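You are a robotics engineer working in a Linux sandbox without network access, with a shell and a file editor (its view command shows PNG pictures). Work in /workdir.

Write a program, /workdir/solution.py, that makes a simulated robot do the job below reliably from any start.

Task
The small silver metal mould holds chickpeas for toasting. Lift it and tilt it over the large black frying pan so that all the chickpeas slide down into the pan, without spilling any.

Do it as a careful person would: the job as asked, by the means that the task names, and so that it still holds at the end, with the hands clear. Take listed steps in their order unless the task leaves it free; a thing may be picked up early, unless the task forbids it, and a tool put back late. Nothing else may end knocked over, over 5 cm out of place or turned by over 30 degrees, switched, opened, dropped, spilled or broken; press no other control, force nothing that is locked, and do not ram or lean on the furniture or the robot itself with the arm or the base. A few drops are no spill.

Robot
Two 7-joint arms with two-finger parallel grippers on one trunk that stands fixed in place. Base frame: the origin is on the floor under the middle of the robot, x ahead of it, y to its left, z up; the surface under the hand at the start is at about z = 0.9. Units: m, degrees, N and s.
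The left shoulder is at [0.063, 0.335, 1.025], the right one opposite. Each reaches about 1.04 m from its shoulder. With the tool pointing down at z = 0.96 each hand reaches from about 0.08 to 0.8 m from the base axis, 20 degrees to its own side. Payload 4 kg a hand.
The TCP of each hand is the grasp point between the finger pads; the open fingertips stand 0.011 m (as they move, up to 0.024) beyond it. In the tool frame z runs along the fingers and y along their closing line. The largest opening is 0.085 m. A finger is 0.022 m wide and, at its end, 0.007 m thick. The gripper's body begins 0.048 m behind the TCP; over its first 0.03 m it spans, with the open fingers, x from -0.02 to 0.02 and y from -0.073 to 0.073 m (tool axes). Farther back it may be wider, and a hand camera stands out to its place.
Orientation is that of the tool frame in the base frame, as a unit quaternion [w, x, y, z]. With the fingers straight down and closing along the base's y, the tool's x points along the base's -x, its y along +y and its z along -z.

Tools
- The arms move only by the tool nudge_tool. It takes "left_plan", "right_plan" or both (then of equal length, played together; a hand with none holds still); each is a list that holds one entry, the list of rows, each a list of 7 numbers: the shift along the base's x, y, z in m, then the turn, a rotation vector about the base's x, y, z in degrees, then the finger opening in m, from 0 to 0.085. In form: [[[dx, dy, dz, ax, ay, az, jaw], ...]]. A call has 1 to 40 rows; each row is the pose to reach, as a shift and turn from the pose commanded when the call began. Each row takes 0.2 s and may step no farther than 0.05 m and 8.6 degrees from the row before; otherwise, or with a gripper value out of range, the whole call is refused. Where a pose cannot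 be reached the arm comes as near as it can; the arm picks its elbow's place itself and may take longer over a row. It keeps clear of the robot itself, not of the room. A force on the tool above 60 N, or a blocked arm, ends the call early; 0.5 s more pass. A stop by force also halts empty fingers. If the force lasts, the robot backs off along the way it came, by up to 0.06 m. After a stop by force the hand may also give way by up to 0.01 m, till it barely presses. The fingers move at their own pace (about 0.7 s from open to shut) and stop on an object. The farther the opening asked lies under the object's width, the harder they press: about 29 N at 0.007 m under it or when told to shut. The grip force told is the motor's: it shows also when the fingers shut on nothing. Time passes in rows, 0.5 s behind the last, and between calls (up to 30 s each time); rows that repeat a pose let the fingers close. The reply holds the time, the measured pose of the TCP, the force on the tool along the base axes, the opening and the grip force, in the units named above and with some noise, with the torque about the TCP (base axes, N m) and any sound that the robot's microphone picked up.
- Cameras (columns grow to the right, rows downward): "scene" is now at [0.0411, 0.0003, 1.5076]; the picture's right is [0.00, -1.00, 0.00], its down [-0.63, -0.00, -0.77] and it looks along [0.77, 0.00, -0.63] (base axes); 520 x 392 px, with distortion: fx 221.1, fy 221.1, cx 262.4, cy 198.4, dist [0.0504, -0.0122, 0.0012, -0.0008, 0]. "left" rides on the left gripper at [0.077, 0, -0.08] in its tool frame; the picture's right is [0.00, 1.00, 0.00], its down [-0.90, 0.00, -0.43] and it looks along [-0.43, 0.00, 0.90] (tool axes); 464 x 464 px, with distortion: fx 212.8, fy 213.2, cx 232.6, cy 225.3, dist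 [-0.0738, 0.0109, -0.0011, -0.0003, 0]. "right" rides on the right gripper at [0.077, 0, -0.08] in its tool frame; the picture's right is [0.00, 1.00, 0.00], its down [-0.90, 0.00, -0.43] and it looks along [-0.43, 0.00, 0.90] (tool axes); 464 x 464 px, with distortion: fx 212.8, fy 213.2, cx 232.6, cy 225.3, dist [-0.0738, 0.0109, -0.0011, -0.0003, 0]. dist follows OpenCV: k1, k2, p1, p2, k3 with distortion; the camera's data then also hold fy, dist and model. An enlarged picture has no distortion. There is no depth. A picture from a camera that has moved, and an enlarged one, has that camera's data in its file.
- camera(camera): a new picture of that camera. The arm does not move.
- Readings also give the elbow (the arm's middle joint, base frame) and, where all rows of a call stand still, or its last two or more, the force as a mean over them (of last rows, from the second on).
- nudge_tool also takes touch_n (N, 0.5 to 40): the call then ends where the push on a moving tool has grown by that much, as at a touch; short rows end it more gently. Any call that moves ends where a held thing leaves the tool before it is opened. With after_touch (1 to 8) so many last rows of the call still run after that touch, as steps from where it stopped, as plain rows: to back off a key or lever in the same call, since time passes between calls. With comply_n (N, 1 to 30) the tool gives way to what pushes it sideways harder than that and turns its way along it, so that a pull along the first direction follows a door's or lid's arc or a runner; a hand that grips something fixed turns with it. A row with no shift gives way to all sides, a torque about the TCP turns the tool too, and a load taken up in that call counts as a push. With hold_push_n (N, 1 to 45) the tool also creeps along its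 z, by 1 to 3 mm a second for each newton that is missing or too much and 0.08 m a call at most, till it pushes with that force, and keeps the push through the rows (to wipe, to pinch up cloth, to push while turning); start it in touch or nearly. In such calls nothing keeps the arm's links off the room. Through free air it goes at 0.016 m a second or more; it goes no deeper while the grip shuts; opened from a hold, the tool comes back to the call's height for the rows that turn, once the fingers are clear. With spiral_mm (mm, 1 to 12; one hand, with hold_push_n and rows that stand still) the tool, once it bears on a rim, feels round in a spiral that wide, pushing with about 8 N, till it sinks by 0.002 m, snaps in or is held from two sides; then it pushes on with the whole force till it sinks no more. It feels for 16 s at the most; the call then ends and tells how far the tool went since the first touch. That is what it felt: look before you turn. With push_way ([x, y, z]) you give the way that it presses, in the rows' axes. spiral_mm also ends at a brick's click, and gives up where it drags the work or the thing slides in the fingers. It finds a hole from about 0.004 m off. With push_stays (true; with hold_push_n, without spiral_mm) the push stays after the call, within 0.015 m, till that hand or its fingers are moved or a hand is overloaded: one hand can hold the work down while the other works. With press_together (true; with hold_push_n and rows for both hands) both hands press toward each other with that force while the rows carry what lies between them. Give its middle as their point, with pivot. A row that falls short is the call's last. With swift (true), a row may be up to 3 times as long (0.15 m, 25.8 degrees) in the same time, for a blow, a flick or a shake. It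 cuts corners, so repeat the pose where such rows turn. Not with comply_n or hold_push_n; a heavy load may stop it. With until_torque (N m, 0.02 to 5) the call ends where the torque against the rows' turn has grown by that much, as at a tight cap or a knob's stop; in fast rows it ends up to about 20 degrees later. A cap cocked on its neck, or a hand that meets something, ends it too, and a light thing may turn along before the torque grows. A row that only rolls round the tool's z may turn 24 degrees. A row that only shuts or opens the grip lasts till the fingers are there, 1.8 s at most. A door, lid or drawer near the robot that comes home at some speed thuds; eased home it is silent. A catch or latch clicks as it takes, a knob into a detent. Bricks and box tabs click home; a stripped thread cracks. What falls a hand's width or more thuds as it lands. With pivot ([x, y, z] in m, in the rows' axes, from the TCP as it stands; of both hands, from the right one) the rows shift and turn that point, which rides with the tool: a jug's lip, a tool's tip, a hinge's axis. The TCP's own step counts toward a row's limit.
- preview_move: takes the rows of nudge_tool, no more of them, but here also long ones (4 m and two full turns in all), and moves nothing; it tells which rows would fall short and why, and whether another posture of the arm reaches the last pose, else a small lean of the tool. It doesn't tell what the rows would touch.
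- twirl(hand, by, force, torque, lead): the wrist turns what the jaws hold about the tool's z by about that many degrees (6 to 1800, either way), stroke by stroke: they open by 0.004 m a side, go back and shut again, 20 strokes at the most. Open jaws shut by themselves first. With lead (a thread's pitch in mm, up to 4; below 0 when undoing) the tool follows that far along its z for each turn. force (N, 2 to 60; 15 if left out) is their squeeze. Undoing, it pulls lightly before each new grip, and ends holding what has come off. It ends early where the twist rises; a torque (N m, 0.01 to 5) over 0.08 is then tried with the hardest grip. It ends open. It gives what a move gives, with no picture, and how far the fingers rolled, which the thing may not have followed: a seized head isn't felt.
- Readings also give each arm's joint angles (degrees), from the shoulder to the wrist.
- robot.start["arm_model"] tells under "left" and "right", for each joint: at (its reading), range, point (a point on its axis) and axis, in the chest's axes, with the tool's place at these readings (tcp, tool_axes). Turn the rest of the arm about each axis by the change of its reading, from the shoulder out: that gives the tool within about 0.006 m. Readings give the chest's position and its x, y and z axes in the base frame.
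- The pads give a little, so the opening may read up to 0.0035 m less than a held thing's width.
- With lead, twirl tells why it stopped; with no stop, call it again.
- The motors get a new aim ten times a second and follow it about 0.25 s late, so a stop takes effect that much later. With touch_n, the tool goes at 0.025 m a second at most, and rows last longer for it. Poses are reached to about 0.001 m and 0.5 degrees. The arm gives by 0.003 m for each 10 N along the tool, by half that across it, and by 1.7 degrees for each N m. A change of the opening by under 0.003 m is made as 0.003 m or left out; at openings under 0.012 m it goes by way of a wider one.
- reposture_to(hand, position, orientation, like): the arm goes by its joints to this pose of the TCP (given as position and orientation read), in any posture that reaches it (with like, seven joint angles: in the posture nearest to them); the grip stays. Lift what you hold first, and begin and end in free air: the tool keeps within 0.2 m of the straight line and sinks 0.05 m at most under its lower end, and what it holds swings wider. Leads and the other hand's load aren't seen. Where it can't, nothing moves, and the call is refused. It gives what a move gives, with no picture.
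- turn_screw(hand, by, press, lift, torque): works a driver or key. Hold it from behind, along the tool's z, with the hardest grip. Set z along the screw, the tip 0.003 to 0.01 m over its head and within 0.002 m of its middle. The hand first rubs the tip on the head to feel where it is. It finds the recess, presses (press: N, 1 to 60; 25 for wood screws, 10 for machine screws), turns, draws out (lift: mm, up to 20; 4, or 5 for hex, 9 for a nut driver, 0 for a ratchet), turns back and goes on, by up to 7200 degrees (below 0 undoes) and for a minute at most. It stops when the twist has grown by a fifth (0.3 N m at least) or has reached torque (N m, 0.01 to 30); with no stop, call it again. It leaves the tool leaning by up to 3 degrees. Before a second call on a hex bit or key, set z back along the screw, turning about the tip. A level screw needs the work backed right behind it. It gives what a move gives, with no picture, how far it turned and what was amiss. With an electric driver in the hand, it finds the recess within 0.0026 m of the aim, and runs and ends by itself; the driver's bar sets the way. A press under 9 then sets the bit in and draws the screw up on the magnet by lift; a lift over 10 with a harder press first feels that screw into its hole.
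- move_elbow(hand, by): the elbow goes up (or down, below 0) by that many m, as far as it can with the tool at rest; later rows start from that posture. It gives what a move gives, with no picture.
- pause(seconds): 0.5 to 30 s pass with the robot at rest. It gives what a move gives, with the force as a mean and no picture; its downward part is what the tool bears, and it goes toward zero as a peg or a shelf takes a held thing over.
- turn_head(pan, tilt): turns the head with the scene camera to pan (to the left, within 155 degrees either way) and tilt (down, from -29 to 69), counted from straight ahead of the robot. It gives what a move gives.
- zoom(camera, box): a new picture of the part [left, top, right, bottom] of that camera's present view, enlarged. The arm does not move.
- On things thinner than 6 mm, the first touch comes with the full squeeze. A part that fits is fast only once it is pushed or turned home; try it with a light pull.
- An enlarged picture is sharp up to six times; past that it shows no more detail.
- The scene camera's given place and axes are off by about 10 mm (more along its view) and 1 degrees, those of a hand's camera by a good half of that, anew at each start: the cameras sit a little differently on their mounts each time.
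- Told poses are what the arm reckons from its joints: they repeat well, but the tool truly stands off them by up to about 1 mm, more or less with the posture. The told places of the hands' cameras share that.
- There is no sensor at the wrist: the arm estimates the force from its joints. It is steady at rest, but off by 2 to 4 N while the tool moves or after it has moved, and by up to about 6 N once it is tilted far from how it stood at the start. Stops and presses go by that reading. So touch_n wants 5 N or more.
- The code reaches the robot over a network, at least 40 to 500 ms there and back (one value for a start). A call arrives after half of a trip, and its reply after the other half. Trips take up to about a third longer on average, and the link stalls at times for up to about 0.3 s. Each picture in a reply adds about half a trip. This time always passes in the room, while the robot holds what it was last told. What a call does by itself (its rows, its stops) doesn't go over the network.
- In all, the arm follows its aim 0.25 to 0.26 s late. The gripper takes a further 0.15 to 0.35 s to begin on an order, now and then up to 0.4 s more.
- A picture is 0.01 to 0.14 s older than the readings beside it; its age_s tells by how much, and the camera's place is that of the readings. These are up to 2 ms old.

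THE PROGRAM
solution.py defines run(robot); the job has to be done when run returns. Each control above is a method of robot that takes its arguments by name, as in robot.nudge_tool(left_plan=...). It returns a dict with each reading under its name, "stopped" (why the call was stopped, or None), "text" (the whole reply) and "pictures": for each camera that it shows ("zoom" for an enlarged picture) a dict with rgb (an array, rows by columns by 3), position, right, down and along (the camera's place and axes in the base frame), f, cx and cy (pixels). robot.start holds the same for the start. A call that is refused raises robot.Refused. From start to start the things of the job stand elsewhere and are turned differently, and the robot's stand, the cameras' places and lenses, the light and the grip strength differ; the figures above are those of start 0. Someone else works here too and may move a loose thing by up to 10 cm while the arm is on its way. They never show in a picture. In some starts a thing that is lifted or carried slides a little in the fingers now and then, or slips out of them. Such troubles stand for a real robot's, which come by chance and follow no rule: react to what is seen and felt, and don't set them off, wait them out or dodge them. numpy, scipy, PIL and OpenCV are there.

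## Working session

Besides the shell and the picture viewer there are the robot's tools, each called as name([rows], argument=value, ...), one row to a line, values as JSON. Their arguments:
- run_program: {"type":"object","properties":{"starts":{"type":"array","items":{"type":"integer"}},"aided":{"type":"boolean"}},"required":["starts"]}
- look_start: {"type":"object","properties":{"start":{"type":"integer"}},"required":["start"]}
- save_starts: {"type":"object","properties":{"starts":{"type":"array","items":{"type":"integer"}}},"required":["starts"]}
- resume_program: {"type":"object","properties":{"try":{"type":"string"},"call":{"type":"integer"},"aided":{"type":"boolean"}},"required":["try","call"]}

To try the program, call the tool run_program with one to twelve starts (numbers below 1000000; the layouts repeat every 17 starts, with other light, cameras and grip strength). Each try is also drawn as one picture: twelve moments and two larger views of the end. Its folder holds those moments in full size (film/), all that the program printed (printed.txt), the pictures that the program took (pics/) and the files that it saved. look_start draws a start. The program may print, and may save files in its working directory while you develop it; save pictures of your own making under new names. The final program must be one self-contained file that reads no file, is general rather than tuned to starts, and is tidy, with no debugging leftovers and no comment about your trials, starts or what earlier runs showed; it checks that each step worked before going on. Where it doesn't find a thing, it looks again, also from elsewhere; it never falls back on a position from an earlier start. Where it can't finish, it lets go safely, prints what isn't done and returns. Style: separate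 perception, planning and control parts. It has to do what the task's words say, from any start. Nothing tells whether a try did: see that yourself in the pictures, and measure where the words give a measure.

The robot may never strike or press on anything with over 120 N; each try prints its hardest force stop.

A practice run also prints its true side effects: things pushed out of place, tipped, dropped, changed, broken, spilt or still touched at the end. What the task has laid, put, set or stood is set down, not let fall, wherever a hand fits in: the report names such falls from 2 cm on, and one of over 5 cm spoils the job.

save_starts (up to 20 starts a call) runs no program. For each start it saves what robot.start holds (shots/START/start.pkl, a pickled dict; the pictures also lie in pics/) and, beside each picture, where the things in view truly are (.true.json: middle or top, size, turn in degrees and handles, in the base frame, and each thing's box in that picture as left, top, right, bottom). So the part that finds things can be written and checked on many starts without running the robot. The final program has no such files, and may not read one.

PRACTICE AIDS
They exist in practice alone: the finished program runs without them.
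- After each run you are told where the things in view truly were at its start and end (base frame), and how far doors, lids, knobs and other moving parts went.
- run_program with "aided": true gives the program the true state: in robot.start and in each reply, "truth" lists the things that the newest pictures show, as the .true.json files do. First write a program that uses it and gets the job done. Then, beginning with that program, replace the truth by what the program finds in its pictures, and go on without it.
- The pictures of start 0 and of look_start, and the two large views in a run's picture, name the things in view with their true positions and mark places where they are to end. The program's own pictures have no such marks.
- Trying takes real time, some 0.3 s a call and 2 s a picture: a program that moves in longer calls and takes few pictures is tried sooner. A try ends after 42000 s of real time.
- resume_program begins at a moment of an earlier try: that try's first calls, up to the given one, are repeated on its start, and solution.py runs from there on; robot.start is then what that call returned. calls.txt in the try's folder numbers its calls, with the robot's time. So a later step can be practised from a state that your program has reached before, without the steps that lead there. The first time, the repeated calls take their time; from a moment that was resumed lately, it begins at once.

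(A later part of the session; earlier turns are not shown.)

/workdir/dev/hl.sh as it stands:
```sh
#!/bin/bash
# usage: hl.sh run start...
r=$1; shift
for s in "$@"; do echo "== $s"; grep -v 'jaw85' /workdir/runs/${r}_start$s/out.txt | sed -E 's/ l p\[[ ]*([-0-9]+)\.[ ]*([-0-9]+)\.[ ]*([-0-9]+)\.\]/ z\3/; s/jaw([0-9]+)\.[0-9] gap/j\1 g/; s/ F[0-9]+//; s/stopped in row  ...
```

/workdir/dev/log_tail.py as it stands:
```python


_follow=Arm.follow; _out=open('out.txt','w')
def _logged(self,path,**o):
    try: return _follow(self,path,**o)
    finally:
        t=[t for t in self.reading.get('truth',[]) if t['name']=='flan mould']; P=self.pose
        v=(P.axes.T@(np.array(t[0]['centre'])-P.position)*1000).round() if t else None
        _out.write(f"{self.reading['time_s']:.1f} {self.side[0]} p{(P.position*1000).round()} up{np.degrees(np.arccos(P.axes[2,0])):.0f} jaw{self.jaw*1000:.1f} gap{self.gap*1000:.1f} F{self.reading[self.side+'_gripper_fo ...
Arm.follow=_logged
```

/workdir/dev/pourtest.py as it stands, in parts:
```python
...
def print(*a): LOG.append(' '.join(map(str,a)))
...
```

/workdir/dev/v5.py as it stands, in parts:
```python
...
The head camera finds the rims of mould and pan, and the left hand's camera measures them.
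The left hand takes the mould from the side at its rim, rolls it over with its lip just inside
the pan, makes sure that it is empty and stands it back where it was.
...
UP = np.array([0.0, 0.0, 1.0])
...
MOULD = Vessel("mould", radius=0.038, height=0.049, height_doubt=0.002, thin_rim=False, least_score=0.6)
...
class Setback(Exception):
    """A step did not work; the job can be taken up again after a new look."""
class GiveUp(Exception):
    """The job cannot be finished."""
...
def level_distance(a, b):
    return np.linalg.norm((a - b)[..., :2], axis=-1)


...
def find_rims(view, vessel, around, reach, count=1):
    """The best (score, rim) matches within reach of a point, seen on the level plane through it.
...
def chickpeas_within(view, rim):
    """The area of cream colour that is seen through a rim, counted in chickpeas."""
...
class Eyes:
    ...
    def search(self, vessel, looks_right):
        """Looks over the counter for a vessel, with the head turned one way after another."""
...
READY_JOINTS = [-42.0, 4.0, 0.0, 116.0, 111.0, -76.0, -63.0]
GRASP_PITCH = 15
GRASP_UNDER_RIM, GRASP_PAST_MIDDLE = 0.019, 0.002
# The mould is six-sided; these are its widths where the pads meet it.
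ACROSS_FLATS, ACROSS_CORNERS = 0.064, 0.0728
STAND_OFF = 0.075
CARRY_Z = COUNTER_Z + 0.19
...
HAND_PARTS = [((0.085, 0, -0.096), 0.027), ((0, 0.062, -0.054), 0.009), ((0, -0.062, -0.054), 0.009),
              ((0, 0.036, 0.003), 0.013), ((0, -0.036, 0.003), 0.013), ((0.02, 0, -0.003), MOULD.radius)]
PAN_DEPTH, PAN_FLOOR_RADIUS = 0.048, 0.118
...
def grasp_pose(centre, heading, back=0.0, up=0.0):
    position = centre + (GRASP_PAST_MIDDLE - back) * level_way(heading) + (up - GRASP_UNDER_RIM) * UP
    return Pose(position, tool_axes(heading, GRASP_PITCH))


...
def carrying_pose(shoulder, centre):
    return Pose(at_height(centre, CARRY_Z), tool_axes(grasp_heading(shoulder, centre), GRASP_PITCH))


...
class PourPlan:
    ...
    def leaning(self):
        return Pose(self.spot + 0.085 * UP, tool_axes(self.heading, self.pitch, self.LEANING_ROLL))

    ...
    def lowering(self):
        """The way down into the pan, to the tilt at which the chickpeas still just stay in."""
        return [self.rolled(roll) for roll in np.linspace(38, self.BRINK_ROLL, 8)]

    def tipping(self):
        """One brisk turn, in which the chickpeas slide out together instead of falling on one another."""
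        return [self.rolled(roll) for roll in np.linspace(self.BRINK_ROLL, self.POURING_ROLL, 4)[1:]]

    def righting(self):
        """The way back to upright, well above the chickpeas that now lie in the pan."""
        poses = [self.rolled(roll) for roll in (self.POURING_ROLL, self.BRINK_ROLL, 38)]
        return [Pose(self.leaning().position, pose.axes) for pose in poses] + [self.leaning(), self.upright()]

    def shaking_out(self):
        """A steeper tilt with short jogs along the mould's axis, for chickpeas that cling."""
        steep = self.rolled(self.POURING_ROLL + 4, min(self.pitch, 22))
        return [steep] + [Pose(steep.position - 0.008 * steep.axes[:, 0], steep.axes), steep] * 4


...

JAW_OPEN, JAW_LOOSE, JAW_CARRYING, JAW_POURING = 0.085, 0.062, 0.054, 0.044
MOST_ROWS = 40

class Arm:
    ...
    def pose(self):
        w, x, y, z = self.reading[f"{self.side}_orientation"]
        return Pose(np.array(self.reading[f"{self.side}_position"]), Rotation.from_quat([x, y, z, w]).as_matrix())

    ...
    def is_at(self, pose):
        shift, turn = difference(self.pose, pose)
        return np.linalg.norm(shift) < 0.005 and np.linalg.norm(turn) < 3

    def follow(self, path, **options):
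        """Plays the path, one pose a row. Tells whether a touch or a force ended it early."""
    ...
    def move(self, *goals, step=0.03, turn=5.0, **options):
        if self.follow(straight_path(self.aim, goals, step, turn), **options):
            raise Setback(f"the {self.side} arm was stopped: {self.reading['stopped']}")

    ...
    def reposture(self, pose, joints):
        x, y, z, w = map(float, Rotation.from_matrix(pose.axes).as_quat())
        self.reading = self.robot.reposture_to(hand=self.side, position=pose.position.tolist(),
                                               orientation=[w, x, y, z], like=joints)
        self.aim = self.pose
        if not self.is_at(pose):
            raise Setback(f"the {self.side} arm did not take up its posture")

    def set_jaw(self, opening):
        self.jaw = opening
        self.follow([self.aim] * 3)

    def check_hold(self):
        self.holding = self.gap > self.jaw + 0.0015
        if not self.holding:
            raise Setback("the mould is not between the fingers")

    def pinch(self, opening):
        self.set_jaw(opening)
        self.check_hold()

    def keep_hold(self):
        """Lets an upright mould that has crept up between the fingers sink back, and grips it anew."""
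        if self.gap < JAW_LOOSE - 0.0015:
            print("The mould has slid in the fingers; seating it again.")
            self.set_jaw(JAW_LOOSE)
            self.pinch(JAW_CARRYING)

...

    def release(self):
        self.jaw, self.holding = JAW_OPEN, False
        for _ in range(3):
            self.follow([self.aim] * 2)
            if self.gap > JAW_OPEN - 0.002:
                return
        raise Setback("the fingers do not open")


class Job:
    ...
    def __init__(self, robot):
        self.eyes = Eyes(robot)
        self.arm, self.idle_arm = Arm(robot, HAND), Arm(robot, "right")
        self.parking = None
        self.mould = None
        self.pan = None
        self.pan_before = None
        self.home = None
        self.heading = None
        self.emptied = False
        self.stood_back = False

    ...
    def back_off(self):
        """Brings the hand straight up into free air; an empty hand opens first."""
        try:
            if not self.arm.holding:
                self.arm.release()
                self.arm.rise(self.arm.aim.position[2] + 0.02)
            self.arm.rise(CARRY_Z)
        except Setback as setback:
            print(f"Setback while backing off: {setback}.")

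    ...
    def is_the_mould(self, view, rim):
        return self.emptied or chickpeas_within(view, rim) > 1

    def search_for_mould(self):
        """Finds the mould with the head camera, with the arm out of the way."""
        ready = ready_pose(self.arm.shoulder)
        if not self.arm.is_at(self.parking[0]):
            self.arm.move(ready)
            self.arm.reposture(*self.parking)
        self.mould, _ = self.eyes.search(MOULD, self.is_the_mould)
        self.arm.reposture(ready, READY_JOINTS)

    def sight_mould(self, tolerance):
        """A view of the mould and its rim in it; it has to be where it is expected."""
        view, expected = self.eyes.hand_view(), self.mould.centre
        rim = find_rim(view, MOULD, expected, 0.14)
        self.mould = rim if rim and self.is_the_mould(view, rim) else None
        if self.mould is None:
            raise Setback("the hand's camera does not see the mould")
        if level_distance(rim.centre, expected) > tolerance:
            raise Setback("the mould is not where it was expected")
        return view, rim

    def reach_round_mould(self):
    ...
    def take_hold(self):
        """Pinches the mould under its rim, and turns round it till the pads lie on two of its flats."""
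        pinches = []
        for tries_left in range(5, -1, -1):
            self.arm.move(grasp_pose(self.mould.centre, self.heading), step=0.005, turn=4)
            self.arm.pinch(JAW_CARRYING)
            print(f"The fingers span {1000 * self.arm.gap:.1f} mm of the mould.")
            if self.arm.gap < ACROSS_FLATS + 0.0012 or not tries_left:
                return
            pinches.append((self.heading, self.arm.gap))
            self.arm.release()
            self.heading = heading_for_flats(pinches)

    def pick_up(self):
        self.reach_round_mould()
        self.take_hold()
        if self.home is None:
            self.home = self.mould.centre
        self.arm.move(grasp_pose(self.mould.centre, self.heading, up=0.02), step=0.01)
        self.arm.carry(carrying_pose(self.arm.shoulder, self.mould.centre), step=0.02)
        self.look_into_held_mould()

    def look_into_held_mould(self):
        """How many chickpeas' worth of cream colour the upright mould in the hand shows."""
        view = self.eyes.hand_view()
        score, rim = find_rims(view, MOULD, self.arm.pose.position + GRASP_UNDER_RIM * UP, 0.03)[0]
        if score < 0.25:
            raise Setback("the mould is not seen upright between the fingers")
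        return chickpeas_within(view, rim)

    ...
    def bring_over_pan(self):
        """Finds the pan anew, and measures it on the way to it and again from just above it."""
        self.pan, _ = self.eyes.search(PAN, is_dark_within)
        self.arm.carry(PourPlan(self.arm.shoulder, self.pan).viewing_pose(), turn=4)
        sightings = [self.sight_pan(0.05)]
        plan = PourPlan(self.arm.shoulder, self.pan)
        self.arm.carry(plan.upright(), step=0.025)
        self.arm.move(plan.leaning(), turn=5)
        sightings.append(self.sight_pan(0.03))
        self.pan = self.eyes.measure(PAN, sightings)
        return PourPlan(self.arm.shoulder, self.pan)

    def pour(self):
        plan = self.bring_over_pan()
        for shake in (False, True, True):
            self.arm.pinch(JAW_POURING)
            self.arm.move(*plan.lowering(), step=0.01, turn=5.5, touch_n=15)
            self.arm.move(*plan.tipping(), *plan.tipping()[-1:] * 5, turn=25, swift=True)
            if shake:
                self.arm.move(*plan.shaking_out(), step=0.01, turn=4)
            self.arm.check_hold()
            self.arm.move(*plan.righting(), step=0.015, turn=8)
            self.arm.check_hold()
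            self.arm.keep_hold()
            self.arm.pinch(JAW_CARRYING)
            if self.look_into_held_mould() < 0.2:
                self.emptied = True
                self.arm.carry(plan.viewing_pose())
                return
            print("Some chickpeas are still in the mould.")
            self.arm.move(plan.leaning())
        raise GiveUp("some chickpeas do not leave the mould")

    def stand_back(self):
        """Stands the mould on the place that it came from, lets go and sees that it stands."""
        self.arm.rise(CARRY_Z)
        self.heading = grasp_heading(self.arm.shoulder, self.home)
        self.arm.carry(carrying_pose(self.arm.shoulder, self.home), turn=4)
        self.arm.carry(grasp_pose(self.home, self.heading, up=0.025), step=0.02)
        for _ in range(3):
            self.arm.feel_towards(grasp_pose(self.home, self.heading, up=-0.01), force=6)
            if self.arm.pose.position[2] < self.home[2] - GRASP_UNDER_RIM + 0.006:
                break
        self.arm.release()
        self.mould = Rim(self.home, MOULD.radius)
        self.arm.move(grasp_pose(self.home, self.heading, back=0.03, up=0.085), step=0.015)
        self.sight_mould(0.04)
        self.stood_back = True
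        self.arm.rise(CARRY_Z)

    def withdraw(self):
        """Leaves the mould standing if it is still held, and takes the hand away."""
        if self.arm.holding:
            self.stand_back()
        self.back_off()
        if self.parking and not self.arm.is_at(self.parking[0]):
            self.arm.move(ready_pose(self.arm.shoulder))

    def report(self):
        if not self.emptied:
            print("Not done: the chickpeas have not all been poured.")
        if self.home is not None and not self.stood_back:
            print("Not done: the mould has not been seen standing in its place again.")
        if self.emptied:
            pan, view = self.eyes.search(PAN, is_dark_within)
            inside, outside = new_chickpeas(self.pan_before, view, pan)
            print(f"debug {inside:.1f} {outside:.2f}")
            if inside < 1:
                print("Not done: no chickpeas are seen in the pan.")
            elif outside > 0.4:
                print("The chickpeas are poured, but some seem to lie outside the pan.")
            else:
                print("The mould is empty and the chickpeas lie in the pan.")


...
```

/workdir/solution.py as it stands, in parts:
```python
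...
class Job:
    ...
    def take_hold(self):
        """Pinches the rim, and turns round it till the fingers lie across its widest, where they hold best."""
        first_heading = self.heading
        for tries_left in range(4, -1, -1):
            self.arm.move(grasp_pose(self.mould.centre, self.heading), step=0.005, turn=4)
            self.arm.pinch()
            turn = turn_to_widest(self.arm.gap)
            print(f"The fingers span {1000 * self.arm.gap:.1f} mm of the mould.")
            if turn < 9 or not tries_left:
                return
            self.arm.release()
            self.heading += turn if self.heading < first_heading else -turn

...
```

View /tmp/b.png

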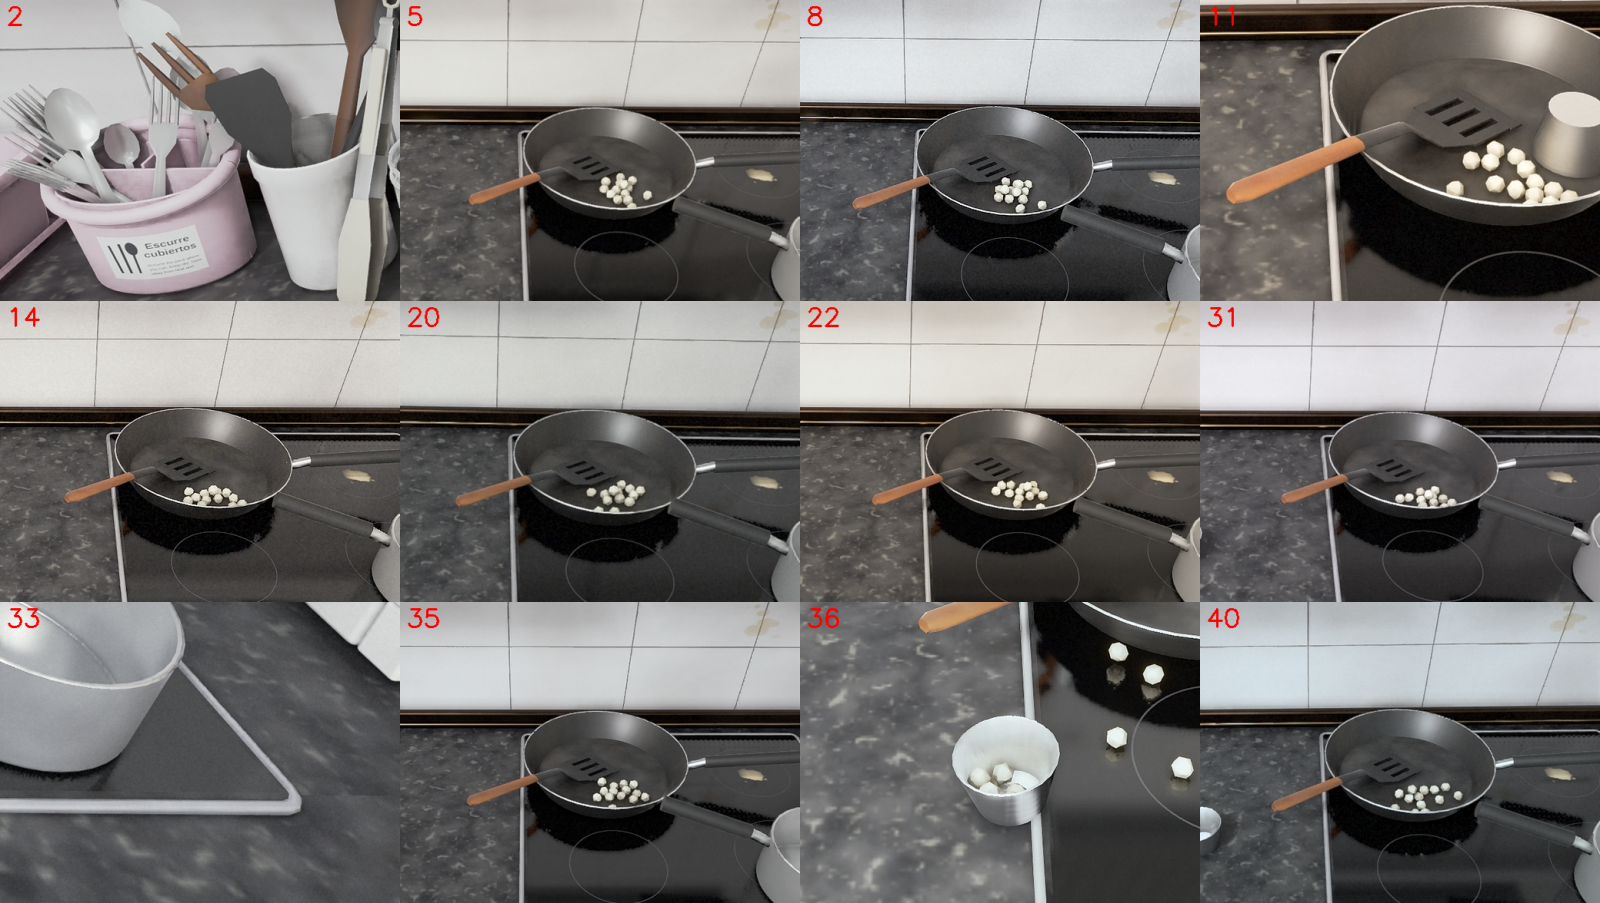

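View /tmp/c.png

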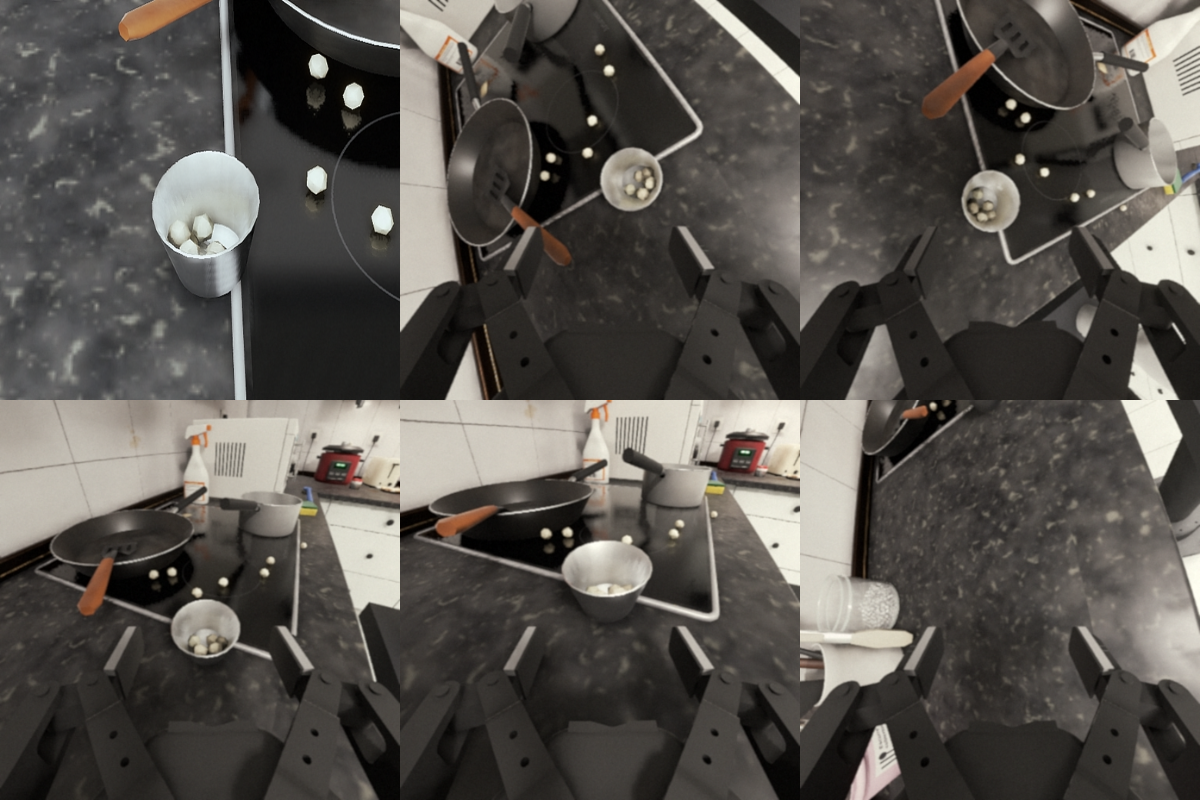

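```bash
cd /workdir && dev/hl.sh 024 5 20 22 31 35 40 8; for s in 5 20 22 31 35 40 8 14; do echo $s $(cat runs/024_start$s/printed.txt | tr '\n' ' ' | sed 's/The fingers span//g; s/mm of the mould.//g'); done
```

```text
== 5
44 z931 u15 j54 g64.4 m[-6,-0,-2] t3 y-3|45 z952 u15 j54 g64.4 m[-7,-0,-3] t3 y-3|47 z1090 u15 j54 g64.4 m[-6,-0,-3] t2 y-3|53 z1111 u15 j54 g64.4 m[-6,-1,-1] t3 y-3|56 z1057 u15 j54 g64.4 m[-5,-1,-2] t3 y-3|58 z1042 u48 j54 g64.4 m[-7,-1,-1] t34 y5|61 z1041 u48 j44 g64.4 m[-7,-1,-2] t34 y6|64 z974 u77 j44 g64.4 m[-8,-0,-2] t65 y17|67 z981 u127 j44 g64.4 m[-9,2,-2] t112 y18|73 z1056 u15 j44 g64.4 m[-5,-1,-1] t3 y-2|74 z1056 u15 j54 g64.4 m[-5,-1,-1] t3 y-2|77 z1110 u15 j54 g64.4 m[-6,-1,-1] t3 y-2|80 z1089 u15 j54 g64.0 m[-3,1,-2] t7 y-4|82 z957 u15 j54 g64.0 m[-3,1,-2] t7 y-4|85 z930 u15 j54 g64.0 m[-4,2,-2] t7 y-4 STOP12|
== 20
51 z931 u15 j54 g65.4 m[-6,-2,-5] t3 y6|56 z931 u15 j54 g66.1 m[-8,-0,-4] t0 y-1|62 z931 u15 j54 g65.4 m[-8,-0,-3] t0 y4|67 z930 u15 j54 g65.4 m[-7,-0,-3] t0 y0|72 z930 u15 j54 g65.0 m[-7,-0,-3] t0 y2|74 z951 u15 j54 g65.0 m[-8,-0,-3] t0 y2|76 z1091 u15 j54 g65.7 m[-16,1,3] t6 y0|82 z1112 u15 j54 g65.7 m[-15,1,2] t6 y0|86 z1058 u15 j54 g65.7 m[-16,1,2] t6 y0|88 z1043 u46 j54 g65.0 m[-12,3,2] t26 y11|91 z1042 u45 j44 g65.0 m[-12,2,2] t26 y11|96 z979 u76 j44 g65.0 m[-13,2,2] t60 y24|99 z989 u129 j44 g64.2 m[-11,3,1] t108 y21|105 z1059 u15 j44 g64.2 m[-10,3,1] t10 y1|106 z1058 u15 j54 g64.2 m[-10,3,1] t10 y0|109 z1114 u15 j54 g64.2 m[-11,3,2] t10 y0|113 z1090 u15 j54 g64.2 m[-10,3,2] t10 y-0|115 z956 u15 j54 g64.2 m[-10,3,2] t10 y-0|118 z939 u15 j54 g64.2 m[-11,2,2] t10 y-0 STOP8|119 z939 u15 j54 g64.2 m[-11,3,2] t10 y1 STOP3|121 z939 u15 j54 g64.2 m[-11,3,1] t9 y1 STOP3|
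== 22
43 z931 u15 j54 g64.4 m[-6,2,-3] t4 y-4|44 z951 u15 j54 g64.4 m[-6,2,-3] t4 y-4|46 z1090 u14 j54 g64.1 m[-4,2,-3] t6 y-4|50 z1112 u15 j54 g63.7 m[-2,3,-4] t9 y-3|53 z1057 u15 j54 g63.7 m[-0,3,-4] t11 y-2|55 z1042 u48 j54 g63.7 m[-1,3,-3] t26 y9|56 z1042 u48 j44 g63.7 m[-1,4,-3] t26 y9|60 z975 u77 j44 g63.7 m[-1,4,-4] t56 y21|63 z982 u127 j44 g63.7 m[-0,5,-4] t105 y23|69 z1056 u15 j44 g63.7 m[-1,3,-3] t11 y-3|70 z1056 u15 j54 g63.7 m[-0,3,-3] t11 y-3|72 z1111 u15 j54 g63.7 m[-1,3,-4] t11 y-2|76 z1090 u15 j54 g63.4 m[-1,4,-4] t11 y-2|78 z955 u15 j54 g63.4 m[-0,3,-4] t11 y-2|81 z929 u15 j54 g63.4 m[-0,3,-4] t11 y-2 STOP12|
== 31
51 z931 u15 j54 g64.8 m[-7,0,1] t0 y1|52 z951 u15 j54 g64.8 m[-7,1,0] t0 y1|54 z1091 u15 j54 g64.8 m[-7,0,-0] t0 y1|60 z1112 u15 j54 g62.0 m[-2,0,-1] t4 y1|63 z1057 u15 j54 g62.0 m[-3,0,-1] t4 y1|66 z1042 u44 j54 g62.0 m[-3,0,-1] t35 y16|68 z1042 u44 j44 g61.5 m[-2,0,-1] t35 y16|72 z979 u76 j44 g58.7 m[ 3,-0,-2] t72 y-21|75 z992 u131 j44 g58.7 m[ 3,0,-2] t125 y-23|81 z1059 u14 j44 g58.7 m[ 4,-0,-2] t7 y1|83 z1057 u15 j62 g62.5 m[-5,0,-0] t12 y1|85 z1057 u15 j54 g62.5 m[-5,0,-0] t12 y1|86 z1057 u15 j54 g62.5 m[-5,0,-0] t12 y1|89 z1113 u15 j54 g62.5 m[-6,0,0] t12 y1|92 z1090 u15 j54 g62.5 m[-6,-0,-0] t12 y0|95 z956 u15 j54 g62.5 m[-6,-0,-0] t11 y0|98 z935 u14 j54 g62.5 m[-6,0,-0] t11 y0 STOP11|
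== 35
46 z931 u15 j54 g66.0 m[-6,-0,-3] t4 y7|51 z930 u15 j54 g65.2 m[-7,2,-2] t0 y-3|52 z951 u15 j54 g65.2 m[-7,2,-2] t0 y-3|54 z1090 u15 j54 g64.3 m[-4,3,-2] t5 y-4|60 z1112 u15 j54 g64.3 m[-5,2,-2] t4 y-3|64 z1056 u15 j54 g64.3 m[-5,2,-2] t4 y-4|67 z1042 u48 j54 g64.3 m[-4,3,-1] t32 y5|69 z1042 u48 j44 g64.3 m[-4,3,-1] t32 y5|73 z978 u77 j44 g64.3 m[-2,3,-1] t63 y18|75 z984 u127 j44 g64.3 m[-1,1,-1] t110 y22|81 z1058 u15 j44 g64.3 m[-5,2,-2] t4 y-4|83 z1059 u15 j54 g64.3 m[-5,2,-2] t4 y-4|85 z1114 u15 j54 g64.3 m[-5,2,-2] t4 y-4|89 z1089 u15 j54 g64.0 m[-2,3,-2] t7 y-3|91 z956 u15 j54 g64.0 m[-2,3,-2] t7 y-4|95 z930 u15 j54 g64.0 m[-2,4,-3] t7 y-4 STOP12|
== 40
44 z931 u15 j54 g72.3 m[-7,-0,1] t0 y-24|49 z931 u15 j54 g64.5 m[-5,-1,-2] t4 y4|50 z951 u15 j54 g64.5 m[-6,-1,-1] t4 y4|52 z1090 u15 j54 g64.7 m[-6,-1,-2] t4 y4|56 z1111 u15 j54 g64.5 m[-6,-2,-2] t4 y4|59 z1057 u15 j54 g64.5 m[-6,-1,-2] t4 y4|61 z1042 u48 j54 g64.5 m[-5,-1,-2] t37 y24|62 z1042 u48 j44 g64.5 m[-5,-1,-2] t37 y24|66 z978 u77 j44 g64.5 m[-6,-1,-2] t69 y2|69 z986 u127 j44 g64.5 m[-5,-1,-2] t115 y24|75 z1060 u15 j44 g63.7 m[-1,-3,-3] t9 y2|76 z1060 u15 j54 g63.7 m[-1,-3,-2] t9 y3|78 z1114 u15 j54 g63.7 m[-0,-4,-4] t11 y1|82 z1091 u15 j54 g63.2 m[-0,-3,-3] t11 y0|84 z957 u15 j54 g64.5 m[-24,-5,6] t20 y-3|85 z956 u15 j54 g64.5 m[-24,-5,5] t18 y-2 STOP3|86 z955 u15 j54 g64.5 m[-24,-5,5] t17 y-2 STOP3|88 z954 u15 j54 g64.5 m[-23,-5,4] t17 y-2 STOP3|
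== 8
43 z932 u15 j54 g64.8 m[-8,-1,-3] t0 y-1|44 z952 u15 j54 g64.8 m[-9,-0,-4] t0 y-1|46 z1090 u15 j54 g64.8 m[-9,-1,-3] t1 y-1|51 z1112 u15 j54 g64.8 m[-8,-1,-2] t0 y-2|54 z1056 u15 j54 g64.8 m[-8,-1,-2] t0 y-2|56 z1042 u48 j54 g64.8 m[-9,-1,-1] t36 y14|57 z1042 u48 j44 g64.8 m[-8,-1,-2] t36 y14|61 z973 u77 j44 g64.8 m[-9,0,-2] t67 y-9|64 z979 u127 j44 g64.8 m[-7,1,-1] t115 y-11|70 z1054 u15 j44 g64.8 m[-7,-1,-1] t0 y-2|71 z1053 u15 j54 g64.8 m[-8,-1,-2] t0 y-2|73 z1108 u15 j54 g64.8 m[-7,-1,-2] t0 y-2|78 z1090 u15 j54 g64.8 m[-8,-1,-2] t1 y-1|80 z957 u15 j54 g64.8 m[-9,-1,-2] t0 y-1|83 z932 u15 j54 g64.8 m[-8,-1,-3] t0 y-1 STOP11|
5 64.4 debug 21.3 0.08 The mould is empty and the chickpeas lie in the pan.
20 65.4 66.1 65.4 65.4 65.0 debug 19.0 0.13 The mould is empty and the chickpeas lie in the pan.
22 64.4 debug 14.5 0.00 The mould is empty and the chickpeas lie in the pan.
31 64.8 The mould has slid in the fingers; seating it again. debug 17.2 0.00 The mould is empty and the chickpeas lie in the pan.
35 66.0 65.2 debug 22.0 0.00 The mould is empty and the chickpeas lie in the pan.
40 72.3 64.5 debug 19.8 0.00 The mould is empty and the chickpeas lie in the pan.
8 64.8 debug 19.6 0.00 The mould is empty and the chickpeas lie in the pan.
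14 63.9 debug 16.3 0.00 The mould is empty and the chickpeas lie in the pan.
```

```bash
cd /workdir && grep -n "^GRASP\|^JAW\|^ACROSS" dev/v1.py dev/v2.py dev/v3.py dev/v4.py; dev/hl.sh 024 2 11 33 36 14; cat dev/t8.py | head -60
```

```text
dev/v1.py:274:GRASP_PITCH = 15
dev/v1.py:275:GRASP_UNDER_RIM, GRASP_PAST_MIDDLE = 0.004, 0.002
dev/v1.py:422:JAW_OPEN, JAW_SHUT = 0.085, 0.059
dev/v2.py:274:GRASP_PITCH = 15
dev/v2.py:275:GRASP_UNDER_RIM, GRASP_PAST_MIDDLE = 0.004, 0.002
dev/v2.py:433:JAW_OPEN, JAW_SHUT = 0.085, 0.059
dev/v3.py:274:GRASP_PITCH = 15
dev/v3.py:275:GRASP_UNDER_RIM, GRASP_PAST_MIDDLE = 0.004, 0.002
dev/v3.py:439:JAW_OPEN, JAW_SHUT = 0.085, 0.059
dev/v4.py:274:GRASP_PITCH = 15
dev/v4.py:275:GRASP_UNDER_RIM, GRASP_PAST_MIDDLE = 0.004, 0.002
dev/v4.py:439:JAW_OPEN, JAW_SHUT = 0.085, 0.059
== 2
41 z931 u15 j54 g64.4 m[-6,-1,3] t0 y-1|42 z950 u15 j54 g64.4 m[-6,0,3] t0 y-1|44 z1090 u15 j54 g64.4 m[-6,-0,3] t0 y-0|48 z1112 u15 j54 g62.3 m[-3,0,2] t2 y-0|51 z1057 u15 j54 g62.3 m[-2,-0,2] t2 y-1|54 z1042 u48 j54 g62.3 m[-2,-1,2] t37 y15|55 z1042 u48 j44 g62.3 m[-2,-1,2] t37 y15|59 z976 u77 j44 g62.3 m[-3,-1,2] t68 y-10|61 z983 u127 j44 g60.7 m[1,0,1] t117 y-11|67 z1058 u15 j44 g57.5 m[ 6,-1,-0] t4 y0|69 z1058 u15 j62 g62.1 m[-118,37,40] t180 y17|70 z1058 u15 j54 g54.1 m[-118,37,40] t180 y17|
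== 11
44 z930 u15 j54 g64.4 m[-5,1,3] t1 y0|45 z950 u15 j54 g64.4 m[-5,0,3] t1 y0|48 z1090 u15 j54 g61.6 m[-1,0,1] t4 y0|51 z1112 u15 j54 g61.6 m[-0,-0,1] t4 y-0|53 z1057 u15 j54 g61.6 m[0,0,1] t4 y-0|56 z1042 u48 j54 g61.3 m[-0,0,1] t39 y15|57 z1042 u48 j44 g61.3 m[-0,0,1] t39 y15|61 z981 u77 j44 g61.3 m[-1,0,1] t69 y-10|63 z987 u127 j44 g59.9 m[ 2,-0,0] t118 y-13|69 z1061 u15 j44 g59.9 m[ 2,0,-0] t5 y-0|71 z1061 u15 j62 g62.4 m[-115,39,64] t180 y16|73 z1061 u15 j54 g54.3 m[-115,40,64] t180 y16|
== 33
44 z931 u15 j54 g70.4 m[-7,0,1] t0 y16|49 z930 u15 j54 g64.4 m[-6,-0,0] t0 y1|50 z951 u15 j54 g64.4 m[-6,-0,1] t0 y1|53 z1091 u15 j54 g62.4 m[-3,0,-1] t2 y1|58 z1112 u15 j54 g62.4 m[-3,0,-0] t2 y0|61 z1058 u15 j54 g60.4 m[ 1,0,-1] t4 y1|63 z1057 u15 j62 g62.0 m[-103,34,79] t82 y17|64 z1057 u15 j54 g54.0 m[-103,35,78] t82 y17|
== 36
43 z930 u15 j54 g63.9 m[-5,-1,1] t1 y-1|45 z950 u15 j54 g62.1 m[-2,0,-1] t3 y-1|47 z1090 u15 j54 g62.1 m[-2,0,-1] t3 y-1|52 z1112 u15 j54 g59.7 m[ 2,0,-2] t6 y-1|53 z1112 u15 j62 g62.4 m[-213,-3,-94] t15 y5|55 z1112 u15 j54 g54.4 m[-215,-9,-89] t6 y-2|
== 14
53 z930 u15 j54 g63.9 m[-6,-1,-0] t1 y1|54 z950 u15 j54 g63.9 m[-5,-1,-0] t1 y1|57 z1089 u15 j54 g63.9 m[-6,-0,0] t1 y2|63 z1111 u15 j54 g63.9 m[-5,-1,0] t1 y1|67 z1057 u15 j54 g63.9 m[-6,0,-0] t1 y2|70 z1042 u44 j54 g63.9 m[-6,-0,-1] t34 y17|72 z1042 u44 j44 g63.9 m[-6,-0,-0] t34 y17|76 z980 u76 j44 g63.9 m[-6,-1,-0] t69 y-21|80 z994 u131 j44 g63.9 m[-7,0,-0] t120 y-27|86 z1060 u15 j44 g63.9 m[-5,-1,0] t1 y1|88 z1058 u15 j54 g63.9 m[-6,0,-0] t1 y1|91 z1114 u15 j54 g63.9 m[-6,-0,-0] t1 y1|95 z1089 u15 j54 g63.9 m[-6,-0,-0] t1 y2|97 z954 u15 j54 g63.9 m[-6,-0,-0] t1 y2|101 z929 u15 j54 g63.9 m[-4,-0,0] t0 y2 STOP12|
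import sys,json,glob,pickle,numpy as np
sys.dont_write_bytecode=True
exec(open(sys.argv[1]).read())
from scipy.spatial.transform import Rotation as Rot
exec(open('base.py').read()); exec(open('kin.py').read())
print(np.abs(tool(-30,20,50)-tool_axes(-30,20,50)).max())
st=pickle.load(open('../shots/0/start.pkl','rb')); K=Kin(st,'left'); sh=K.pt[1]
def seg(p,a,b): a=np.array(a);b=np.array(b); t=np.clip((p-a)@(b-a)/((b-a)@(b-a)),0,1); return np.linalg.norm(p-a-t*(b-a))
parts=dict(cam=((.085,0,-.096),.027),kn1=((0,.064,-.055),.014),kn2=((0,-.064,-.055),.014),body=((0,0,-.12),.042),vis1=((.06,.035,-.17),.02),vis2=((.06,-.035,-.17),.02),wr=((0,0,-.2),.045),m=((.005,0,0),.04))
for s in range(17):
    T={}
    for f in glob.glob(f'../shots/{s}/**/*.true.json',recursive=True):
        j=json.load(open(f)); j=j if isinstance(j,list) else j.get('things',j)
        for t in j: T[t['name']]=t
    m=np.r_[T['flan mould']['centre'][:2],.949]; pc=np.r_[np.array(T['large frying pan']['centre'][:2])+[.015,.098],.957]
    h=grasp_heading(sh,m); plan=PourPlan(sh,Rim(pc,.148)); o=[]
    for hh in(h-36,h+24):
        G=[*mould_viewing_poses(m,h),grasp_pose(m,h,.075,.065),grasp_pose(m,h,.075),grasp_pose(m,h),grasp_pose(m,hh),grasp_pose(m,hh,0,.02),carrying_pose(sh,m),plan.viewing_pose(),plan.upright(),plan.leaning(),*plan.lowering(),*plan.tipping(),*plan.shaking_out()[:2],*plan.righting(),plan.viewing_pose(),carrying_pose(sh,m),grasp_pose(m,h),grasp_pose(m,h,.03,.085),ready_pose(sh)]
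        q=np.array(READY_JOINTS); Q=[]; em=0; cl={}
        for p in straight_path(ready_pose(sh),G,.03,6):
            q,e=K.ik(*p,q,rest=np.zeros(7),it=14); Q.append(q); em=max(em,e)
            for n,(c,r) in parts.items():
                P=p.position+p.axes@c-pc
                for on,d in dict(rim=np.hypot(np.hypot(*P[:2])-.148,P[2]),turn=seg(P,(-.02,.05,-.02),(-.175,.235,.027))-.011,sauce=seg(P,(-.211,-.068,.06),(-.245,-.19,.035))-.013).items():
                    if d-r<cl.get(on,(9,))[0]: cl[on]=(d-r,n)
        o.append((np.array(Q),em,cl))
    Q=np.vstack([x[0] for x in o]); cl={k:min(x[2][k] for x in o) for k in cl}
    print(s,'h%.0f b%d'%(h,plan.pitch),((plan.spot-pc)[:2]*1000).round(),'z',[round(plan.rolled(t).position[2]*1000) for t in(73,96,119,142)],'e%.4f'%max(x[1] for x in o),'j4 %.0f-%.0f j5 %.0f/%.0f j6 %.0f j7 %.0f/%.0f'%(Q[:,3].min(),Q[:,3].max(),Q[:,4].min(),Q[:,4].max(),Q[:,5].min(),Q[:,6].min(),Q[:,6].max()),' '.join('%s:%s%.0f'%(k,v[1],v[0]*1000) for k,v in cl.items()))
```

```bash
cd /workdir && cp dev/v5.py dev/v6.py && python - <<'E'
p='dev/v6.py'; s=open(p).read()
def rep(a,b):
    global s
    assert s.count(a)==1,(s.count(a),a)
    s=s.replace(a,b)
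rep('takes the mould from the side at its rim, rolls','takes the mould from the side, under its rim, rolls')
rep('''GRASP_UNDER_RIM, GRASP_PAST_MIDDLE = 0.019, 0.002
# The mould is six-sided; these are its widths where the pads meet it.
ACROSS_FLATS, ACROSS_CORNERS = 0.064, 0.0728
''','''# So far down, the rim is wider than the gap between the pads and cannot sink through it.
GRASP_UNDER_RIM, GRASP_PAST_MIDDLE = 0.025, 0.0
# The mould is six-sided: its widths where the pads meet it, and the width it loses per metre downwards.
ACROSS_FLATS, ACROSS_CORNERS, TAPER = 0.061, 0.0695, 0.57
''')
rep('''((0, -0.036, 0.003), 0.013), ((0.02, 0, -0.003), MOULD.radius)]''','''((0, -0.036, 0.003), 0.013), ((0.025, 0, -0.005), MOULD.radius)]''')
rep('''JAW_OPEN, JAW_LOOSE, JAW_CARRYING, JAW_POURING = 0.085, 0.062, 0.054, 0.044
''','''JAW_OPEN, SQUEEZE = 0.085, 0.009
''')
a=s.index('    def set_jaw(self, opening):'); b=s.index('    def release(self):')
s=s[:a]+'''    def pinch(self, width):
        """Squeezes what is about so wide, and sees that it is there."""
        self.jaw = width - SQUEEZE
        self.follow([self.aim] * 3)
        self.holding = self.gap > self.jaw + 0.0015
        if not self.holding:
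            raise Setback("the mould is not between the fingers")

    def carry(self, *goals, **limits):
        """Moves the mould. Where it has slid up between the fingers, they take up the slack."""
        try:
            self.move(*goals, **limits)
        finally:
            if self.gap < self.jaw + SQUEEZE - 0.003:
                self.pinch(self.gap)

'''+s[b:]
rep('''        self.parking = None
        self.mould = None''','''        self.parking = None
        self.parked = True
        self.mould = None''')
rep('''        self.heading = None
        self.emptied''','''        self.heading = None
        self.first_gap = None
        self.emptied''')
rep('''        """Brings the hand straight up into free air; an empty hand opens first."""
        try:''','''        """Brings the hand straight up into free air; an empty hand opens first."""
        if self.parked:
            return
        try:''')
rep('''        if not self.arm.is_at(self.parking[0]):
            self.arm.move(ready)
            self.arm.reposture(*self.parking)
        self.mould, _ = self.eyes.search(MOULD, self.is_the_mould)
        self.arm.reposture(ready, READY_JOINTS)
''','''        if not self.parked:
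            self.arm.move(ready)
            self.arm.reposture(*self.parking)
            self.parked = True
        mould, _ = self.eyes.search(MOULD, self.is_the_mould)
        self.arm.reposture(ready, READY_JOINTS)
        self.mould, self.parked = mould, False
''')
rep('''        self.mould = rim if rim and self.is_the_mould(view, rim) else None
        if self.mould is None:
            raise Setback("the hand's camera does not see the mould")
        if level_distance(rim.centre, expected) > tolerance:
            raise Setback("the mould is not where it was expected")
        return view, rim
''','''        if rim is None or level_distance(rim.centre, expected) > tolerance:
            self.mould = rim if rim and self.is_the_mould(view, rim) else None
            raise Setback("the mould is not where it was expected")
        self.mould = rim
        return view, rim
''')
rep('''        for tries_left in range(5, -1, -1):
            self.arm.move(grasp_pose(self.mould.centre, self.heading), step=0.005, turn=4)
            self.arm.pinch(JAW_CARRYING)
            print(f"The fingers span {1000 * self.arm.gap:.1f} mm of the mould.")
            if self.arm.gap < ACROSS_FLATS + 0.0012 or not tries_left:
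                return
''','''        for tries_left in range(4, -1, -1):
            self.arm.move(grasp_pose(self.mould.centre, self.heading), step=0.005, turn=4)
            self.arm.pinch(ACROSS_FLATS)
            if self.arm.gap < ACROSS_FLATS + 0.002 or not tries_left:
                self.first_gap = self.arm.gap
                return
''')
rep('''        if self.home is None:
            self.home = self.mould.centre
        self.arm.move(grasp_pose(self.mould.centre, self.heading, up=0.02), step=0.01)
        self.arm.carry(carrying_pose(self.arm.shoulder, self.mould.centre), step=0.02)
        self.look_into_held_mould()
''','''        place, self.mould = self.mould.centre, None
        if self.home is None:
            self.home = place
        self.arm.carry(grasp_pose(place, self.heading, up=0.02), step=0.01)
        self.arm.carry(carrying_pose(self.arm.shoulder, place), step=0.02)
        self.look_into_held_mould()
''')
rep('''        score, rim = find_rims(view, MOULD, self.arm.pose.position + GRASP_UNDER_RIM * UP, 0.03)[0]
''','''        over_tcp = GRASP_UNDER_RIM + (self.first_gap - self.arm.gap) / TAPER
        score, rim = find_rims(view, MOULD, self.arm.pose.position + over_tcp * UP, 0.03)[0]
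        print(f"debug held {score:.2f} {chickpeas_within(view, rim):.2f}")
''')
rep('''        self.arm.move(plan.leaning(), turn=5)
''','''        self.arm.carry(plan.leaning())
''')
rep('''            self.arm.pinch(JAW_POURING)
            self.arm.move(*plan.lowering(), step=0.01, turn=5.5, touch_n=15)
            self.arm.move(*plan.tipping(), *plan.tipping()[-1:] * 5, turn=25, swift=True)
            if shake:
                self.arm.move(*plan.shaking_out(), step=0.01, turn=4)
            self.arm.check_hold()
            self.arm.move(*plan.righting(), step=0.015, turn=8)
            self.arm.check_hold()
            self.arm.keep_hold()
            self.arm.pinch(JAW_CARRYING)
''','''            self.arm.carry(*plan.lowering(), step=0.01, turn=5.5, touch_n=15)
            self.arm.carry(*plan.tipping(), *plan.tipping()[-1:] * 5, turn=25, swift=True)
            if shake:
                self.arm.carry(*plan.shaking_out(), step=0.01, turn=4)
            self.arm.carry(*plan.righting(), step=0.015, turn=8)
''')
rep('''            self.arm.move(plan.leaning())
        raise GiveUp("some''','''            self.arm.carry(plan.leaning())
        raise GiveUp("some''')
rep('''grasp_pose(self.home, self.heading, up=-0.01), force=6)''','''grasp_pose(self.home, self.heading, up=-0.006), force=6)''')
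rep('''        if self.parking and not self.arm.is_at(self.parking[0]):
''','''        if not self.parked:
''')
rep('elif outside > 0.4','elif outside > 0.7')
open(p,'w').write(s)
E
cd dev && python -B t8.py v6.py | cut -c1-170; cd .. && cat dev/v6.py dev/log_tail.py > solution.py
```

```text
2.220446049250313e-16
0 h-68 b36 [-27. -22.] z [978, 979, 980, 988] e0.0054 j4 27-139 j5 -21/145 j6 -105 j7 -105/175 rim:cam6 turn:kn113 sauce:cam37
1 h-51 b40 [-26. -23.] z [976, 977, 979, 985] e0.0033 j4 50-139 j5 -22/142 j6 -104 j7 -111/175 rim:cam6 turn:kn117 sauce:cam38
2 h-50 b40 [-27. -21.] z [976, 977, 979, 985] e0.0037 j4 39-139 j5 -22/140 j6 -101 j7 -118/175 rim:cam6 turn:kn114 sauce:cam40
3 h-84 b36 [-27. -22.] z [978, 979, 980, 988] e0.0054 j4 27-139 j5 -21/145 j6 -105 j7 -106/175 rim:cam6 turn:kn113 sauce:cam37
4 h-77 b39 [-28. -20.] z [977, 978, 979, 985] e0.0048 j4 26-138 j5 -20/134 j6 -88 j7 -143/175 rim:cam6 turn:kn112 sauce:cam43
5 h-60 b40 [-27. -21.] z [976, 977, 979, 985] e0.0037 j4 39-139 j5 -22/142 j6 -103 j7 -112/175 rim:cam6 turn:kn114 sauce:cam40
6 h-61 b40 [-28. -20.] z [976, 977, 979, 985] e0.0025 j4 54-138 j5 -23/135 j6 -93 j7 -135/175 rim:cam6 turn:kn113 sauce:cam43
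7 h-44 b40 [-27. -21.] z [976, 977, 979, 985] e0.0037 j4 39-124 j5 -22/137 j6 -83 j7 -162/175 rim:cam6 turn:kn114 sauce:cam40
8 h-111 b40 [-27. -22.] z [976, 977, 979, 985] e0.0032 j4 63-139 j5 -22/149 j6 -105 j7 -96/175 rim:cam6 turn:kn115 sauce:cam40
9 h-69 b40 [-26. -23.] z [976, 977, 979, 985] e0.0033 j4 50-139 j5 -22/149 j6 -105 j7 -97/175 rim:cam6 turn:kn117 sauce:cam38
10 h-38 b36 [-27. -22.] z [978, 979, 980, 988] e0.0054 j4 27-117 j5 -21/141 j6 -83 j7 -167/175 rim:cam6 turn:kn113 sauce:cam37
11 h-50 b40 [-27. -21.] z [976, 977, 979, 985] e0.0037 j4 39-137 j5 -22/134 j6 -83 j7 -155/175 rim:cam6 turn:kn114 sauce:cam40
12 h-98 b40 [-27. -21.] z [976, 977, 979, 985] e0.0037 j4 39-139 j5 -22/149 j6 -105 j7 -96/175 rim:cam6 turn:kn114 sauce:cam40
13 h-92 b39 [-28. -20.] z [977, 978, 979, 985] e0.0048 j4 26-139 j5 -20/151 j6 -104 j7 -94/175 rim:cam6 turn:kn112 sauce:cam43
14 h-47 b34 [-40.  -9.] z [978, 979, 980, 992] e0.0058 j4 25-132 j5 -21/135 j6 -83 j7 -158/175 rim:cam8 turn:kn19 sauce:cam38
15 h-33 b40 [-27. -21.] z [976, 977, 979, 985] e0.0037 j4 39-128 j5 -22/136 j6 -83 j7 -160/175 rim:cam6 turn:kn114 sauce:cam40
16 h-32 b36 [-27. -22.] z [978, 979, 980, 988] e0.0054 j4 27-134 j5 -21/134 j6 -83 j7 -157/175 rim:cam6 turn:kn113 sauce:cam37
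```

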